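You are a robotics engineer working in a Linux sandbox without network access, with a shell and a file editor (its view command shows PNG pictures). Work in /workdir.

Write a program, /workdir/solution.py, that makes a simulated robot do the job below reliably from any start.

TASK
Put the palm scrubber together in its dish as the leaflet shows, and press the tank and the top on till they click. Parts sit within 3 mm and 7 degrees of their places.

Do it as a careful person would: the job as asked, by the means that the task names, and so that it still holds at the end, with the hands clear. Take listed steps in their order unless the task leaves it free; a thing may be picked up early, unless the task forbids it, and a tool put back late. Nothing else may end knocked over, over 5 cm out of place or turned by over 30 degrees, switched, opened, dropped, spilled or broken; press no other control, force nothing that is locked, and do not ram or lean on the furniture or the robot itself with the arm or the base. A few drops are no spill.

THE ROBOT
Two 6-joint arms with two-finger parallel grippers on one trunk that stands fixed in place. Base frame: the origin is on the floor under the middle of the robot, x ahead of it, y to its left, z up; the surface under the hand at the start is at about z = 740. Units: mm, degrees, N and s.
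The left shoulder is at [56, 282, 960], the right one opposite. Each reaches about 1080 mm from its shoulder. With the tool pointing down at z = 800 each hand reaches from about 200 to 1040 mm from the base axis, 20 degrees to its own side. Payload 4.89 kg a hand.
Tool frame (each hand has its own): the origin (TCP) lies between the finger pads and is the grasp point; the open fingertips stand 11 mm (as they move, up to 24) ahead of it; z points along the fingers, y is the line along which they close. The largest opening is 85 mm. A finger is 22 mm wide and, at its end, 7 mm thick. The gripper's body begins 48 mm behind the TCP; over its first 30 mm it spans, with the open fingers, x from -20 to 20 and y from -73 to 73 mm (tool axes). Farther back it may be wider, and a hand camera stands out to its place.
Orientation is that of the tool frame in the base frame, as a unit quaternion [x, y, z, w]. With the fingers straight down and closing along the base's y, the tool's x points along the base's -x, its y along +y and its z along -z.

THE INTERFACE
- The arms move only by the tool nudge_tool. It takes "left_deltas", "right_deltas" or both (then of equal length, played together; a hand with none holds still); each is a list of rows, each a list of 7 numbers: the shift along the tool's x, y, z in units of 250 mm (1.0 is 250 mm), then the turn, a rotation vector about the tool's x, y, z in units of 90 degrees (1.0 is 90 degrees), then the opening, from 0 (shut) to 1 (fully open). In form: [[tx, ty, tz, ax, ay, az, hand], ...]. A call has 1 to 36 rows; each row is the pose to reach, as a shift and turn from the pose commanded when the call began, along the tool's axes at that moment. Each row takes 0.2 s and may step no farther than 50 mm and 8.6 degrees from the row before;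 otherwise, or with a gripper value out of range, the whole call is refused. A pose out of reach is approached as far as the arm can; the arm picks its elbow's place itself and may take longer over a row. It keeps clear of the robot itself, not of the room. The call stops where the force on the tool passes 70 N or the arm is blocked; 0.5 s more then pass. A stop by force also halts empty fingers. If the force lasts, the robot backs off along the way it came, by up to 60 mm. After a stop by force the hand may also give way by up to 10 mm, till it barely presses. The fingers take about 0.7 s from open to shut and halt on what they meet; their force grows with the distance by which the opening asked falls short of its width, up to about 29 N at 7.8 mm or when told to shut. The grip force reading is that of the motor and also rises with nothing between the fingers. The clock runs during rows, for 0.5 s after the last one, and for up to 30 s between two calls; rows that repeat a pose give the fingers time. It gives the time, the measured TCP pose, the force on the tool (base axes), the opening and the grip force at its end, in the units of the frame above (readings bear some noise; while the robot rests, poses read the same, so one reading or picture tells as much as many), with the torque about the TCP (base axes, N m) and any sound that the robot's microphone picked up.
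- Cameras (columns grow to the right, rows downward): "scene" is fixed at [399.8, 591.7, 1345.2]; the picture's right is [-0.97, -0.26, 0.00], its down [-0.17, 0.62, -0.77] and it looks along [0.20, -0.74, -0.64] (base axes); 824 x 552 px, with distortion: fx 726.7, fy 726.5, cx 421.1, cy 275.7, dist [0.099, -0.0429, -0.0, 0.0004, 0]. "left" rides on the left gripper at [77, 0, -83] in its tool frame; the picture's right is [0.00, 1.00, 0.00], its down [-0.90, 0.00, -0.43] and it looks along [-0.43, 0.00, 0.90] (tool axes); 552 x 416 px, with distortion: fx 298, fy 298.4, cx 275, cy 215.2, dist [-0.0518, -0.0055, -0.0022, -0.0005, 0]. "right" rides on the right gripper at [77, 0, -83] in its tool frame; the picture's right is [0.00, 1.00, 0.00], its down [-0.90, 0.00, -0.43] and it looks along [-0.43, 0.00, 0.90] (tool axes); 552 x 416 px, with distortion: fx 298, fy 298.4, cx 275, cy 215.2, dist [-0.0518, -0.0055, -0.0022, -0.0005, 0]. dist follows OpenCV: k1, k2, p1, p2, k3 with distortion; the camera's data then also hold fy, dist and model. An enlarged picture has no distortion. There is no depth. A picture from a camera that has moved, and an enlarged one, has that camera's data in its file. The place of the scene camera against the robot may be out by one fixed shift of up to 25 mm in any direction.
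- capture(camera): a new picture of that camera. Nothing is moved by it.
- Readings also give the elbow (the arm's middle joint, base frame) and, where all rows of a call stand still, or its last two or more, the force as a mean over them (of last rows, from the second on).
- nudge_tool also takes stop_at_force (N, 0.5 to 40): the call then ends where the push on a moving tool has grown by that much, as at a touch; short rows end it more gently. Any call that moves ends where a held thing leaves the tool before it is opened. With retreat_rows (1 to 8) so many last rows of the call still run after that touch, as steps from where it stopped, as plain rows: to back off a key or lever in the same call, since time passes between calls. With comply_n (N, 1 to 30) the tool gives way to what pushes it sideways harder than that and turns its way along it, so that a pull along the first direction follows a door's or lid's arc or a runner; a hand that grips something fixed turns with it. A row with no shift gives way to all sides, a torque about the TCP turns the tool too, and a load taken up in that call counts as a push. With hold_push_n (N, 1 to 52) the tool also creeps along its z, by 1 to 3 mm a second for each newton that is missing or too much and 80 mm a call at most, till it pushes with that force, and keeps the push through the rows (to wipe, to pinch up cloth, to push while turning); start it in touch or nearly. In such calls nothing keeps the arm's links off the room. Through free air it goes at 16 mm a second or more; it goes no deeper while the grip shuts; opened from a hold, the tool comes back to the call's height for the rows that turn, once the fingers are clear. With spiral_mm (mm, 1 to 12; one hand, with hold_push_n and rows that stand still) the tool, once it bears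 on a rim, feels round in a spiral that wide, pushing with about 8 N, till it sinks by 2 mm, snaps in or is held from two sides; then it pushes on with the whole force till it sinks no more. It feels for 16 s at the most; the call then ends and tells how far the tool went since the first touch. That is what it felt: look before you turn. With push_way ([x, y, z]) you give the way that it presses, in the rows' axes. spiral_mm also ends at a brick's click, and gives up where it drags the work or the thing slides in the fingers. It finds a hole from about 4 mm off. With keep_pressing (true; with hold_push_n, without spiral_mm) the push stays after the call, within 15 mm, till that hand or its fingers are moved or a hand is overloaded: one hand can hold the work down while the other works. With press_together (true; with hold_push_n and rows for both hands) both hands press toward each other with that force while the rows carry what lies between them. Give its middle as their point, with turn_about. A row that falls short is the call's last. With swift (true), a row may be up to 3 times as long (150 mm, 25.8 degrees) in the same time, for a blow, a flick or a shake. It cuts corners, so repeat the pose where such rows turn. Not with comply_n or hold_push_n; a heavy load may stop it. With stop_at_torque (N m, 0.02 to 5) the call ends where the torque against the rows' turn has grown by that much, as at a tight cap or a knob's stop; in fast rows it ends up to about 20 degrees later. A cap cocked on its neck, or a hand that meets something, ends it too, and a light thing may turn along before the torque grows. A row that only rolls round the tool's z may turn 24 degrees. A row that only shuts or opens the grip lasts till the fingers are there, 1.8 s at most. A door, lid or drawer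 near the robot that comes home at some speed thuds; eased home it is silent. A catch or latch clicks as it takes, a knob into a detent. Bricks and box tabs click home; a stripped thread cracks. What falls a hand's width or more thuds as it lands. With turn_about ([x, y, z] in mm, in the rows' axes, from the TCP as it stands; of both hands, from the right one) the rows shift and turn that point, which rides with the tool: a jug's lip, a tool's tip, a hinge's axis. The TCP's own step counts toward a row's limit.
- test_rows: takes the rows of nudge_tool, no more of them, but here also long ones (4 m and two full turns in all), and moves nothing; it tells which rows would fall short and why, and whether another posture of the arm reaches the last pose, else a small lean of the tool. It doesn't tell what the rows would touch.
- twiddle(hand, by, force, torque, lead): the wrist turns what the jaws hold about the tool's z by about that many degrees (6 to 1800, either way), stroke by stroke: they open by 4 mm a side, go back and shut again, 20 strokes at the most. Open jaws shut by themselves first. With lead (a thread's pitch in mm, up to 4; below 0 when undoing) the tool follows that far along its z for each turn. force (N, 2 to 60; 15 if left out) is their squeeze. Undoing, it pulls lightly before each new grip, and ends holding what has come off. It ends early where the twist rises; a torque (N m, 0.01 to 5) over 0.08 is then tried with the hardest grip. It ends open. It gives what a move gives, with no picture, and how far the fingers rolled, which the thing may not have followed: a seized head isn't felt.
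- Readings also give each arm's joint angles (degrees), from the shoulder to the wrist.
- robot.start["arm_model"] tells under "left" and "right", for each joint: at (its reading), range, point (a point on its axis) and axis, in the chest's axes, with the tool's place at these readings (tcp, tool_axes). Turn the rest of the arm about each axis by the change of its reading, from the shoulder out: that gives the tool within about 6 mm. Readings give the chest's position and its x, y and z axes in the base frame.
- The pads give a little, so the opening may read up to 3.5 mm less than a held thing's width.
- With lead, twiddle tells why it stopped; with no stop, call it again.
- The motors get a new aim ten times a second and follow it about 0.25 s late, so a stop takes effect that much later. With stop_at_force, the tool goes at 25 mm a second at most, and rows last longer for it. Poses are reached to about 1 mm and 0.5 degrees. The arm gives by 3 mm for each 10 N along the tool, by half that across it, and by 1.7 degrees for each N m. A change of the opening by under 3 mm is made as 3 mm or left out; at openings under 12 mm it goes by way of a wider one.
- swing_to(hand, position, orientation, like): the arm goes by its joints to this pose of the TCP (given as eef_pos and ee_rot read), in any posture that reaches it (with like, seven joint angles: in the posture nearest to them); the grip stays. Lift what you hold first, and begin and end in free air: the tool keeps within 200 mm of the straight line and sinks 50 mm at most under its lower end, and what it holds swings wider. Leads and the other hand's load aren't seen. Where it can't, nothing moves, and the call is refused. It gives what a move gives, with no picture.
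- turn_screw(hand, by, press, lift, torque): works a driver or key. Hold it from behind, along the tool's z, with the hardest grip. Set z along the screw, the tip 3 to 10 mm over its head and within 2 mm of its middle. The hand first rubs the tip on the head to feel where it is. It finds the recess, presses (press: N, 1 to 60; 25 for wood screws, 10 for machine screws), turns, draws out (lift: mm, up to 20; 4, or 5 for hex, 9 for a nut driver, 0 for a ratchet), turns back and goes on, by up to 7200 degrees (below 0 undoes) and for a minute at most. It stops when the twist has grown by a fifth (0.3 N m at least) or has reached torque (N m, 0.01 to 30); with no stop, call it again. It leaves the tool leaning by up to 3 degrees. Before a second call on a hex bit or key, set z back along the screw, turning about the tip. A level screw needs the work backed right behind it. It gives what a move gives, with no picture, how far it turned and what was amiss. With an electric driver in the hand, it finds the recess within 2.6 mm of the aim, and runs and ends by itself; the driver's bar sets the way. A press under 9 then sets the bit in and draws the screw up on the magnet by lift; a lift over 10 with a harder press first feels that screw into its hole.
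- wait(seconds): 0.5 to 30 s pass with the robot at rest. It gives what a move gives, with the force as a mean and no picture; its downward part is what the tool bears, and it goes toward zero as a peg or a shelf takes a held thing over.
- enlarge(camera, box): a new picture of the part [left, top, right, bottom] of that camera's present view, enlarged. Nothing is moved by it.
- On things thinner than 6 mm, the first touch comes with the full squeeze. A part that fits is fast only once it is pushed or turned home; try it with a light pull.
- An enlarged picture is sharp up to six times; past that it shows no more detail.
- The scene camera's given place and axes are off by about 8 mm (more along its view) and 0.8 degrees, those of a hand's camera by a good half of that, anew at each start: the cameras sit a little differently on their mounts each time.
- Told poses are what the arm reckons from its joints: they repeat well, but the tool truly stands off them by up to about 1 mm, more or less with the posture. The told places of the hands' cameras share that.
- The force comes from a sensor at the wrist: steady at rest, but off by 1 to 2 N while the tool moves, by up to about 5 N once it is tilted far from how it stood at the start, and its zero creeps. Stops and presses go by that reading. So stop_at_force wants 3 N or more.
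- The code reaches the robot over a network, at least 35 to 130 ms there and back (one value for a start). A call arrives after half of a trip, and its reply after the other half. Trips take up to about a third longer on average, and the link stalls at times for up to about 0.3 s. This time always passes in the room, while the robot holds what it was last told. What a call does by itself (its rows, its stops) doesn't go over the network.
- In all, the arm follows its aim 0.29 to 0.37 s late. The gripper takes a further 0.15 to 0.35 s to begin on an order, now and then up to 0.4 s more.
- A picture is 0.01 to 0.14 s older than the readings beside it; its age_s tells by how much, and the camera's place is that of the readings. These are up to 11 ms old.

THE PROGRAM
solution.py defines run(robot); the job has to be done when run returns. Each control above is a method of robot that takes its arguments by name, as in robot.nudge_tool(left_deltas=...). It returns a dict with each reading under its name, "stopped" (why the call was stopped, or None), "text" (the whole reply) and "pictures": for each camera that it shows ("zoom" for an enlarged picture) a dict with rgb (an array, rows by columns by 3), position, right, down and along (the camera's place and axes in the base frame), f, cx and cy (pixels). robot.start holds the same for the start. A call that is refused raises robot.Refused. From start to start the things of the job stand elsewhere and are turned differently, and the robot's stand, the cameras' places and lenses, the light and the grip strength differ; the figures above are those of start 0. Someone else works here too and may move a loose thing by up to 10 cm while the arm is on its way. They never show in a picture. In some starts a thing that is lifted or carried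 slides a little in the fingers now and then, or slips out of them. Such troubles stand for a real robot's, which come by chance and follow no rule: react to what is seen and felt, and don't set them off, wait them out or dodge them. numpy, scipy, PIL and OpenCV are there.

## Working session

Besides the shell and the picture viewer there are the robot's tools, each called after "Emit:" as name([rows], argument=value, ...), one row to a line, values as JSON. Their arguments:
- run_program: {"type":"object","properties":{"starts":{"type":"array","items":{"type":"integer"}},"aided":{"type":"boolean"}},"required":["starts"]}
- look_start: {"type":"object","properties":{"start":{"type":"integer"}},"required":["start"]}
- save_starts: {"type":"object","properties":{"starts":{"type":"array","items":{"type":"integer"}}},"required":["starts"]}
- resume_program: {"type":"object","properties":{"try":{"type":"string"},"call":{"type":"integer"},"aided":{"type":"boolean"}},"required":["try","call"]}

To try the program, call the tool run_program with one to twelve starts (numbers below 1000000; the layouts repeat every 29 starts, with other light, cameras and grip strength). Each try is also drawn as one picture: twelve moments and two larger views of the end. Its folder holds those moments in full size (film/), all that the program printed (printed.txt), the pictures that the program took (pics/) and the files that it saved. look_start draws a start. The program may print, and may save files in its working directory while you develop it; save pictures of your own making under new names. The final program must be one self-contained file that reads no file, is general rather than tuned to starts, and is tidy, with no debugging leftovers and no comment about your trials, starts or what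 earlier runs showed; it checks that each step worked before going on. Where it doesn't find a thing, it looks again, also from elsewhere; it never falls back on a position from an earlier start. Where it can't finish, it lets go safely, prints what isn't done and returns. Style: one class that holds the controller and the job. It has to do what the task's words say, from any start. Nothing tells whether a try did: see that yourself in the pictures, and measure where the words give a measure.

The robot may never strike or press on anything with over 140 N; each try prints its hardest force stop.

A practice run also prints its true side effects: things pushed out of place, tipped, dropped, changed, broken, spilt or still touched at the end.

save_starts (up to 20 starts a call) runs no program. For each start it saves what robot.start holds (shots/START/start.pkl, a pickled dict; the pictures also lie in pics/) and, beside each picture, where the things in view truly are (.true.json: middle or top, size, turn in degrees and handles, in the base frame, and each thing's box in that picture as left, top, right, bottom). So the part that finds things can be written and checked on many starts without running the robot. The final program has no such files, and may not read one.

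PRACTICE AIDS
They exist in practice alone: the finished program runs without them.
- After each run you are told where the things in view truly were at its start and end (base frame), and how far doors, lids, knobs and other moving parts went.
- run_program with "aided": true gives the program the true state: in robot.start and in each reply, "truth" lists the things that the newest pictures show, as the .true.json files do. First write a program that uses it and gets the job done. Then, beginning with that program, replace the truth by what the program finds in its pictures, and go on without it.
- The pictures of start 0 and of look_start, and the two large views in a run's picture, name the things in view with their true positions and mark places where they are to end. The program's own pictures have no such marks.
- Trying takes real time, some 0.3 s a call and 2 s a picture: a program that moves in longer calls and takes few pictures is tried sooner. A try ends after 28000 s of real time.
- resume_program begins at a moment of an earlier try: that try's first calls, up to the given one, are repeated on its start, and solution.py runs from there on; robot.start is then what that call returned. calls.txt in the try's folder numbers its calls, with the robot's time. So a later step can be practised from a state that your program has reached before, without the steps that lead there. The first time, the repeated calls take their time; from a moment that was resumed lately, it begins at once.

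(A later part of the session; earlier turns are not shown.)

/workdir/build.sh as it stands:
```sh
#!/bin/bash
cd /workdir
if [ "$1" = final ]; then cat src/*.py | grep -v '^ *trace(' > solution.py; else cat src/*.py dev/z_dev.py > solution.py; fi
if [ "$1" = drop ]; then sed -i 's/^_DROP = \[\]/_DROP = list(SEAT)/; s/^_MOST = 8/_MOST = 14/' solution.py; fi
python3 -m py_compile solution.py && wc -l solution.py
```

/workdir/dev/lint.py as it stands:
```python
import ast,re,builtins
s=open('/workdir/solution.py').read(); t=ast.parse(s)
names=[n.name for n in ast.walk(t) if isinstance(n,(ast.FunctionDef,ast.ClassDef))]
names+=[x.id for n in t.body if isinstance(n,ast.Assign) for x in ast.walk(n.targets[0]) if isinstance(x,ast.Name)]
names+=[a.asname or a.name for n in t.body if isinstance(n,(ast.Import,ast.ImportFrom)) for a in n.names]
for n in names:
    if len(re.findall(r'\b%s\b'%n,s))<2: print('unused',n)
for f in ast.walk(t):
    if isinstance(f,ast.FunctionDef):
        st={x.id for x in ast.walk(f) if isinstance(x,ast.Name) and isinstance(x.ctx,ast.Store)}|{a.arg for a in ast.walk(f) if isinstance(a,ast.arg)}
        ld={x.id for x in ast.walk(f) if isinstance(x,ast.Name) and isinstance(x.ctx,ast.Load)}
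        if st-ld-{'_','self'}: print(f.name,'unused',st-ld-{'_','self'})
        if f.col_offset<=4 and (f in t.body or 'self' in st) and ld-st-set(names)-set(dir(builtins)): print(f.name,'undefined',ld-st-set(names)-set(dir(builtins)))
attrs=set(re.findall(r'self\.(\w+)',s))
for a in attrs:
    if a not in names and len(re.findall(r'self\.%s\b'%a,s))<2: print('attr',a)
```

Emit:
run_program(starts=[259,255,256,1067,122,114], aided=true)

```text
start 259: the program ran to its end; ended at 420 s after 299 calls; force stops 0; side effects: none; picture: runs/071_start259/film.png
truly, at the start (base frame, mm): scrubber dish middle [619.0, -37.0, 764.0], turned 13.0 degrees; bristle head middle [657.0, 131.0, 773.0], turned -21.0 degrees; soap valve middle [763.0, 151.0, 764.0], turned 176.0 degrees; tank seal middle [721.0, -52.0, 756.0], turned 28.0 degrees; pump spring middle [671.0, -133.0, 763.0], turned 14.0 degrees; soap tank middle [774.0, -196.0, 779.0], turned -81.0 degrees; pump top middle [638.0, -204.0, 768.0], turned -59.0 degrees; tray divider middle [675.0, -267.0, 766.0], turned 0.0 degrees; striped glass cloth middle [598.0, 305.0, 750.0], its own corners [[701.0, 406.0, 745.0], [540.0, 432.0, 741.0], [504.0, 191.0, 741.0], [692.0, 191.0, 743.0]], 55% lying open; cloth tray middle [705.0, -430.0, 760.0], turned -90.0 degrees; small grey board middle [706.0, -31.0, 747.0], turned -92.0 degrees; checked tea towel middle [807.0, 301.0, 754.0], its own corners [[854.0, 337.0, 748.0], [751.0, 414.0, 726.0], [705.0, 185.0, 748.0], [917.0, 207.0, 741.0]], 37% lying open
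truly, at the end (base frame, mm): scrubber dish middle [641.0, -38.0, 764.0], turned 13.0 degrees; bristle head middle [642.0, -37.0, 779.0], turned -35.0 degrees; soap valve middle [642.0, -38.0, 797.0], turned -172.0 degrees; tank seal middle [642.0, -38.0, 789.0], turned 28.0 degrees; pump spring middle [642.0, -37.0, 845.0], turned 15.0 degrees; soap tank middle [642.0, -37.0, 819.0], turned -64.0 degrees; pump top middle [642.0, -37.0, 850.0], turned -87.0 degrees; lemon curd jar middle [585.0, -660.0, 766.0], turned -90.0 degrees; striped glass cloth middle [598.0, 305.0, 750.0], its own corners [[701.0, 406.0, 745.0], [540.0, 432.0, 741.0], [504.0, 191.0, 741.0], [692.0, 191.0, 743.0]], 55% lying open; plum jam jar middle [575.0, -755.0, 766.0], turned -90.0 degrees; cloth tray middle [705.0, -430.0, 760.0], turned -90.0 degrees; shortbread box middle [705.0, -660.0, 756.0], turned 3.0 degrees; tray divider middle [675.0, -267.0, 766.0], turned 0.0 degrees; fudge box middle [690.0, -750.0, 755.0], turned -4.0 degrees
The scrubber is put together.

start 255: the program ran to its end; ended at 529 s after 353 calls; force stops 0; side effects: none; picture: runs/071_start255/film.png
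truly, at the start (base frame, mm): scrubber dish middle [648.0, 106.0, 764.0], turned -155.0 degrees; bristle head middle [768.0, 138.0, 773.0], turned 160.0 degrees; soap valve middle [658.0, -165.0, 764.0], turned 176.0 degrees; tank seal middle [596.0, -1.0, 754.0], turned -59.0 degrees; pump spring middle [714.0, -123.0, 763.0], turned 13.0 degrees; soap tank middle [835.0, -119.0, 766.0], turned -88.0 degrees; pump top middle [720.0, -202.0, 768.0], turned -113.0 degrees; striped glass cloth middle [598.0, 305.0, 750.0], its own corners [[701.0, 406.0, 745.0], [540.0, 432.0, 741.0], [504.0, 191.0, 741.0], [692.0, 191.0, 743.0]], 55% lying open; cloth tray middle [705.0, -430.0, 760.0], turned -90.0 degrees; tray divider middle [675.0, -267.0, 766.0], turned 0.0 degrees; checked tea towel middle [807.0, 301.0, 754.0], its own corners [[854.0, 337.0, 748.0], [751.0, 414.0, 726.0], [705.0, 185.0, 748.0], [917.0, 207.0, 741.0]], 37% lying open; shortbread box middle [705.0, -660.0, 756.0], turned 3.0 degrees; lemon curd jar middle [585.0, -660.0, 766.0], turned -90.0 degrees; small grey board middle [696.0, -27.0, 747.0], turned -89.0 degrees; fudge box middle [690.0, -750.0, 755.0], turned -4.0 degrees; plum jam jar middle [575.0, -755.0, 766.0], turned -90.0 degrees
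truly, at the end (base frame, mm): scrubber dish middle [649.0, 106.0, 764.0], turned -155.0 degrees; bristle head middle [650.0, 107.0, 779.0], turned 176.0 degrees; tank seal middle [650.0, 106.0, 789.0], turned -102.0 degrees; soap tank middle [650.0, 107.0, 819.0], turned 118.0 degrees; pump top middle [650.0, 107.0, 850.0], turned -137.0 degrees; lemon curd jar middle [585.0, -660.0, 766.0], turned -90.0 degrees; striped glass cloth middle [598.0, 305.0, 750.0], its own corners [[701.0, 406.0, 745.0], [540.0, 432.0, 741.0], [504.0, 191.0, 741.0], [692.0, 191.0, 743.0]], 55% lying open; plum jam jar middle [575.0, -755.0, 766.0], turned -90.0 degrees; cloth tray middle [705.0, -430.0, 760.0], turned -90.0 degrees; shortbread box middle [705.0, -660.0, 756.0], turned 3.0 degrees; tray divider middle [675.0, -267.0, 766.0], turned 0.0 degrees; fudge box middle [690.0, -750.0, 755.0], turned -4.0 degrees
Setback with the tank: it has moved.
The scrubber is put together.

start 256: the program ran to its end; ended at 427 s after 297 calls; force stops 0; side effects: none; picture: runs/071_start256/film.png
truly, at the start (base frame, mm): scrubber dish middle [691.0, -110.0, 764.0], turned 25.0 degrees; bristle head middle [794.0, 61.0, 773.0], turned -130.0 degrees; soap valve middle [809.0, -107.0, 764.0], turned -30.0 degrees; tank seal middle [700.0, 90.0, 756.0], turned -147.0 degrees; pump spring middle [779.0, -256.0, 763.0], turned 45.0 degrees; soap tank middle [845.0, -42.0, 779.0], turned 119.0 degrees; pump top middle [641.0, -212.0, 764.0], turned 148.0 degrees; tray divider middle [725.0, -317.0, 766.0], turned 0.0 degrees; cloth tray middle [755.0, -480.0, 760.0], turned -90.0 degrees; striped glass cloth middle [647.0, 255.0, 750.0], its own corners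 [[751.0, 356.0, 745.0], [590.0, 382.0, 741.0], [554.0, 141.0, 741.0], [742.0, 142.0, 743.0]], 55% lying open; lemon curd jar middle [635.0, -710.0, 766.0], turned -90.0 degrees
truly, at the end (base frame, mm): scrubber dish middle [692.0, -110.0, 764.0], turned 25.0 degrees; bristle head middle [693.0, -109.0, 779.0], turned -145.0 degrees; tank seal middle [693.0, -109.0, 789.0], turned -161.0 degrees; pump spring middle [692.0, -110.0, 845.0], turned 32.0 degrees; soap tank middle [693.0, -109.0, 819.0], turned 120.0 degrees; pump top middle [693.0, -109.0, 850.0], turned 159.0 degrees; lemon curd jar middle [635.0, -710.0, 766.0], turned -90.0 degrees; striped glass cloth middle [647.0, 255.0, 750.0], its own corners [[751.0, 356.0, 745.0], [590.0, 382.0, 741.0], [554.0, 141.0, 741.0], [742.0, 142.0, 743.0]], 55% lying open; cloth tray middle [755.0, -480.0, 760.0], turned -90.0 degrees; tray divider middle [725.0, -317.0, 766.0], turned 0.0 degrees; plum jam jar middle [625.0, -805.0, 766.0], turned -90.0 degrees; shortbread box middle [755.0, -710.0, 756.0], turned 3.0 degrees
The scrubber is put together.

start 1067: the program ran to its end; ended at 580 s after 382 calls; force stops 0; side effects: none; picture: runs/071_start1067/film.png
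truly, at the start (base frame, mm): scrubber dish middle [648.0, 106.0, 764.0], turned -155.0 degrees; bristle head middle [768.0, 138.0, 773.0], turned 160.0 degrees; soap valve middle [658.0, -165.0, 764.0], turned 176.0 degrees; tank seal middle [596.0, -1.0, 754.0], turned -59.0 degrees; pump spring middle [714.0, -123.0, 763.0], turned 13.0 degrees; soap tank middle [835.0, -119.0, 766.0], turned -88.0 degrees; pump top middle [720.0, -202.0, 768.0], turned -113.0 degrees; striped glass cloth middle [598.0, 305.0, 750.0], its own corners [[701.0, 406.0, 745.0], [540.0, 432.0, 741.0], [504.0, 191.0, 741.0], [692.0, 191.0, 743.0]], 55% lying open; checked tea towel middle [807.0, 301.0, 754.0], its own corners [[854.0, 337.0, 748.0], [751.0, 414.0, 726.0], [705.0, 185.0, 748.0], [917.0, 207.0, 741.0]], 37% lying open; tray divider middle [675.0, -267.0, 766.0], turned 0.0 degrees; small grey board middle [696.0, -27.0, 747.0], turned -89.0 degrees; cloth tray middle [705.0, -430.0, 760.0], turned -90.0 degrees
truly, at the end (base frame, mm): scrubber dish middle [649.0, 106.0, 764.0], turned -155.0 degrees; bristle head middle [649.0, 107.0, 779.0], turned -164.0 degrees; soap valve middle [650.0, 106.0, 797.0], turned -96.0 degrees; tank seal middle [650.0, 106.0, 789.0], turned 6.0 degrees; pump spring middle [649.0, 107.0, 845.0], turned 30.0 degrees; soap tank middle [649.0, 107.0, 819.0], turned 116.0 degrees; pump top middle [649.0, 107.0, 850.0], turned -129.0 degrees; lemon curd jar middle [585.0, -660.0, 766.0], turned -90.0 degrees; striped glass cloth middle [598.0, 305.0, 750.0], its own corners [[701.0, 406.0, 745.0], [540.0, 432.0, 741.0], [504.0, 191.0, 741.0], [692.0, 191.0, 743.0]], 55% lying open; plum jam jar middle [575.0, -755.0, 766.0], turned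 -90.0 degrees; cloth tray middle [705.0, -430.0, 760.0], turned -90.0 degrees; shortbread box middle [705.0, -660.0, 756.0], turned 3.0 degrees; tray divider middle [675.0, -267.0, 766.0], turned 0.0 degrees; fudge box middle [690.0, -750.0, 755.0], turned -4.0 degrees
Setback with the valve: it slipped out of the fingers.
The scrubber is put together.

start 122: the program ran to its end; ended at 505 s after 347 calls; force stops 0; side effects: none; picture: runs/071_start122/film.png
truly, at the start (base frame, mm): scrubber dish middle [493.0, 18.0, 763.0], turned 68.0 degrees; bristle head middle [643.0, 173.0, 773.0], turned -16.0 degrees; soap valve middle [472.0, -160.0, 747.0], turned 98.0 degrees; tank seal middle [560.0, 180.0, 756.0], turned -90.0 degrees; pump spring middle [689.0, -38.0, 763.0], turned -19.0 degrees; soap tank middle [673.0, -136.0, 779.0], turned 159.0 degrees; pump top middle [600.0, 7.0, 768.0], turned 60.0 degrees; tray divider middle [575.0, -217.0, 766.0], turned 0.0 degrees; checked tea towel middle [707.0, 351.0, 754.0], its own corners [[754.0, 387.0, 748.0], [651.0, 464.0, 726.0], [605.0, 235.0, 748.0], [817.0, 257.0, 741.0]], 37% lying open; striped glass cloth middle [498.0, 355.0, 750.0], its own corners [[601.0, 456.0, 745.0], [440.0, 482.0, 741.0], [404.0, 241.0, 741.0], [592.0, 241.0, 743.0]], 55% lying open; cloth tray middle [605.0, -380.0, 760.0], turned -90.0 degrees; small grey board middle [595.0, 20.0, 747.0], turned -90.0 degrees; scrubber leaflet middle [829.0, 2.0, 874.0], turned -89.0 degrees
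truly, at the end (base frame, mm): scrubber dish middle [526.0, 28.0, 764.0], turned 70.0 degrees; bristle head middle [527.0, 29.0, 779.0], turned -30.0 degrees; soap valve middle [527.0, 28.0, 797.0], turned -152.0 degrees; tank seal middle [528.0, 29.0, 789.0], turned -106.0 degrees; pump spring middle [528.0, 29.0, 845.0], turned -9.0 degrees; soap tank middle [527.0, 29.0, 819.0], turned 175.0 degrees; pump top middle [527.0, 29.0, 850.0], turned 75.0 degrees; lemon curd jar middle [485.0, -610.0, 766.0], turned -90.0 degrees; striped glass cloth middle [498.0, 355.0, 750.0], its own corners [[601.0, 456.0, 745.0], [440.0, 482.0, 741.0], [404.0, 241.0, 741.0], [592.0, 241.0, 743.0]], 55% lying open; plum jam jar middle [475.0, -705.0, 766.0], turned -90.0 degrees; shortbread box middle [605.0, -610.0, 756.0], turned 3.0 degrees; cloth tray middle [605.0, -380.0, 760.0], turned -90.0 degrees; fudge box middle [590.0, -700.0, 755.0], turned -4.0 degrees; tray divider middle [575.0, -217.0, 766.0], turned 0.0 degrees; checked tea towel middle [707.0, 351.0, 754.0], its own corners [[754.0, 387.0, 748.0], [651.0, 464.0, 726.0], [605.0, 235.0, 748.0], [817.0, 257.0, 741.0]], 37% lying open; brown carton left bottom flap middle [500.0, -855.0, 748.0], turned to 0.0 degrees (shut 90.0, open 0.0)
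truly, parts that move: brown carton left bottom flap turns from 90 (shut) to 0 (open) degrees: 0 at the start, 0 to 0 on the way, 0 at the end
Setback with the valve: it has moved.
The scrubber is put together.

start 114: the program ran to its end; ended at 425 s after 299 calls; force stops 0; side effects: none; picture: runs/071_start114/film.png
truly, at the start (base frame, mm): scrubber dish middle [619.0, -37.0, 764.0], turned 13.0 degrees; bristle head middle [657.0, 131.0, 773.0], turned -21.0 degrees; soap valve middle [763.0, 151.0, 764.0], turned 176.0 degrees; tank seal middle [721.0, -52.0, 756.0], turned 28.0 degrees; pump spring middle [671.0, -133.0, 763.0], turned 14.0 degrees; soap tank middle [774.0, -196.0, 779.0], turned -81.0 degrees; pump top middle [638.0, -204.0, 768.0], turned -59.0 degrees; striped glass cloth middle [598.0, 305.0, 750.0], its own corners [[701.0, 406.0, 745.0], [540.0, 432.0, 741.0], [504.0, 191.0, 741.0], [692.0, 191.0, 743.0]], 55% lying open; cloth tray middle [705.0, -430.0, 760.0], turned -90.0 degrees; tray divider middle [675.0, -267.0, 766.0], turned 0.0 degrees; small grey board middle [706.0, -31.0, 747.0], turned -92.0 degrees; checked tea towel middle [807.0, 301.0, 754.0], its own corners [[854.0, 337.0, 748.0], [751.0, 414.0, 726.0], [705.0, 185.0, 748.0], [917.0, 207.0, 741.0]], 37% lying open; lemon curd jar middle [585.0, -660.0, 766.0], turned -90.0 degrees; shortbread box middle [705.0, -660.0, 756.0], turned 3.0 degrees
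truly, at the end (base frame, mm): scrubber dish middle [641.0, -38.0, 764.0], turned 13.0 degrees; bristle head middle [642.0, -37.0, 779.0], turned -35.0 degrees; soap valve middle [641.0, -37.0, 797.0], turned -171.0 degrees; tank seal middle [642.0, -38.0, 789.0], turned 28.0 degrees; pump spring middle [641.0, -37.0, 845.0], turned 15.0 degrees; soap tank middle [642.0, -37.0, 819.0], turned -64.0 degrees; pump top middle [642.0, -37.0, 850.0], turned -87.0 degrees; lemon curd jar middle [585.0, -660.0, 766.0], turned -90.0 degrees; striped glass cloth middle [598.0, 305.0, 750.0], its own corners [[701.0, 406.0, 745.0], [540.0, 432.0, 741.0], [504.0, 191.0, 741.0], [692.0, 191.0, 743.0]], 55% lying open; plum jam jar middle [575.0, -755.0, 766.0], turned -90.0 degrees; cloth tray middle [705.0, -430.0, 760.0], turned -90.0 degrees; shortbread box middle [705.0, -660.0, 756.0], turned 3.0 degrees; tray divider middle [675.0, -267.0, 766.0], turned 0.0 degrees; fudge box middle [690.0, -750.0, 755.0], turned -4.0 degrees
The scrubber is put together.
```

```bash
cd /workdir; for r in 259 255 256 1067 122 114; do echo == $r; ./ev 071_start$r "calib|lower|SETB|press" 125; done
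```

```text
== 259
 61 s29 calibration right dish [ 0.68 -4.87 -0.68] [-0.46 -0.48 -0.09] [0.54 0.26 1.26 0.61 1.08 0.75 0.54 0.9 ]
 133 s73 lower head offset [0. 0. 0.] at [0.43 0.08 0.68] short 0.68
 178 s90 calibration left dish [-0.61 1.51 1.49] [ 0.27 0.27 -0.05] [0.86 0.75 0.59 0.95 1.81 0.8 1.06 0.66]
 208 s101 lower valve offset [0. 0. 0.] at [0.17 0.1 3.15] short -0.29
 249 s122 lower seal offset [0. 0. 0.] at [ 0.24 -0. 10.92] short -0.22
 297 s142 lower tank offset [0. 0. 0.] at [ 0.39 -0.04 0.37] short 0.37
 347 s162 lower spring offset [0. 0. 0.] at [0.67 0.2 4.38] short 0.42
 400 s183 lower top offset [0. 0. 0.] at [ 0.26 -0.17 -0.04] short -0.04
== 255
 54 s22 calibration right dish [-4.63 -1.51 -1.52] [ 0.1 -0.12 -0.31] [0.17 0.25 0.82 0.28 0.3 0.89]
 114 s52 calibration left dish [2.07 5.95 7.28] [-0.07 0.49 0.03] [0.34 0.76 3.33 1.09 1.02 1.08 1.19]
 143 s63 lower head offset [0. 0. 0.] at [0.36 0.08 0.15] short 0.15
 189 s83 lower valve offset [0. 0. 0.] at [0.53 0.3 3.75] short 0.00
 231 s104 lower seal offset [0. 0. 0.] at [-0.19 0.2 11.88] short -0.21
 336 s133 SETBACK tank it has moved
 396 s159 lower tank offset [0. 0. 0.] at [ 0.48 0.11 -0.24] short -0.24
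 449 s179 lower spring offset [0. 0. 0.] at [-0.45 0.01 3.9 ] short -0.05
 506 s200 lower top offset [0. 0. 0.] at [ 0.4 0.03 -0.32] short -0.32
== 256
 60 s31 calibration right dish [ -2.73 -0.34 -10.87] [ 0.29 -0.04 -0.71] [0.86 0.52 0.27 0.36 0.67 0.55 1.06 0.75]
 111 s56 calibration left dish [-0.5 -0.36 -7.61] [ 0.21 0.44 -0.06] [0.28 0.38 0.8 0.73 0.94 0.93]
 142 s67 lower head offset [0. 0. 0.] at [ 0.75 0.08 -0.23] short -0.22
 186 s87 lower valve offset [0. 0. 0.] at [0.26 0.05 3.82] short -0.31
 229 s108 lower seal offset [0. 0. 0.] at [ 0.4 -0.29 11.82] short -0.02
 254 s117 press seal [ 0.37 -0.29 -0.46] [ 0.8 -0.4 4.1]
 294 s137 lower tank offset [0. 0. 0.] at [ 0.51 -0.11 -0.14] short -0.14
 348 s157 lower spring offset [0. 0. 0.] at [ 0.22 -0.01 3.63] short 0.03
 407 s178 lower top offset [0. 0. 0.] at [ 0.3 0.6 -0.12] short -0.12
== 1067
 54 s22 calibration right dish [3.83 0.86 0.08] [ 0.24 0.55 -0.25] [0.95 0.51 1.07 0.49 0.65 0.41]
 114 s53 calibration left dish [ 3.92 -0.29 5.26] [-0.08 -0.05 -0.07] [0.73 0.84 1.41 0.45 1.52 0.72 1.12 0.91]
 143 s64 lower head offset [0. 0. 0.] at [0.24 0.11 1.16] short 1.16
 177 s78 SETBACK valve it slipped out of the fingers
 269 s114 lower valve offset [0. 0. 0.] at [0.3 0.31 3.62] short -0.30
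 314 s135 lower seal offset [0. 0. 0.] at [0.17 0.41 9.48] short -0.39
 441 s171 lower tank offset [0. 0. 0.] at [-0.19 0.06 0.03] short 0.03
 497 s191 lower spring offset [0. 0. 0.] at [-0.42 0.03 3.64] short 0.32
 556 s212 lower top offset [0. 0. 0.] at [ 0.34 0.18 -0.78] short -0.78
== 122
 66 s28 calibration left dish [ 2.81 -1.61 -0.2 ] [-0.41 0.41 0.39] [0.92 1.09 1.84 0.38 0.55 0.33 0.59 1.46]
 140 s71 lower head offset [0. 0. 0.] at [ 0.1 -0.12 0.72] short 0.72
 163 s85 SETBACK valve it has moved
 258 s125 lower valve offset [0. 0. 0.] at [0.44 0.3 3.54] short 0.22
 300 s146 lower seal offset [0. 0. 0.] at [-0.23 -0.47 11.46] short -0.27
 346 s163 calibration right dish [3.01 1.41 0.75] [-0.64 -0.27 -0.2 ] [1.04 1.06 1.98 1.36 1.43 1.06 0.78 0.54]
 376 s174 lower tank offset [0. 0. 0.] at [-0.36 0.16 -0.27] short -0.27
 430 s194 lower spring offset [0. 0. 0.] at [-0.25 0.29 3.9 ] short 0.09
 483 s215 lower top offset [0. 0. 0.] at [0.18 0.27 0.58] short 0.58
== 114
 59 s27 calibration right dish [-1.83 5.09 0.76] [0.08 0.55 0.31] [0.55 0.66 5.5 0.87 2.29 1.87 4.21 0.96]
 59 s27 calibration right dish [-1.81 5.23 0.32] [0.09 0.53 0.28] [0.99 1.08 0.77 2.02 0.88 3.92 1.07]
 131 s69 lower head offset [0. 0. 0.] at [ 0.32 -0.12 0.66] short 0.66
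 178 s86 calibration left dish [-1.7 -2.34 -2.4 ] [ 0.31 -0.12 0.14] [0.32 0.82 0.77 0.99 0.69 1.11 2.13 0.79]
 208 s97 lower valve offset [0. 0. 0.] at [ 0.12 -0.14 3.94] short -0.16
 250 s118 lower seal offset [0. 0. 0.] at [ 0.29 -0.41 10.84] short -0.67
 297 s138 lower tank offset [0. 0. 0.] at [0.14 0.14 0.69] short 0.69
 348 s158 lower spring offset [0. 0. 0.] at [0.01 0.19 3.1 ] short -0.06
 404 s179 lower top offset [0. 0. 0.] at [0.59 0.56 0.96] short 0.96
```

```bash
cd /workdir; ./build.sh final; awk 'length>120' solution.py; python3 dev/lint.py; grep -nE "trace|open\(|pickle|truth|error\(" solution.py; rm -rf /tmp/src_v9; cp -r src /tmp/src_v9; cp solution.py /tmp/solution_v9.py
```

```text
1546 solution.py
unused __init__
mount undefined {'trouble'}
run undefined {'trouble'}
```

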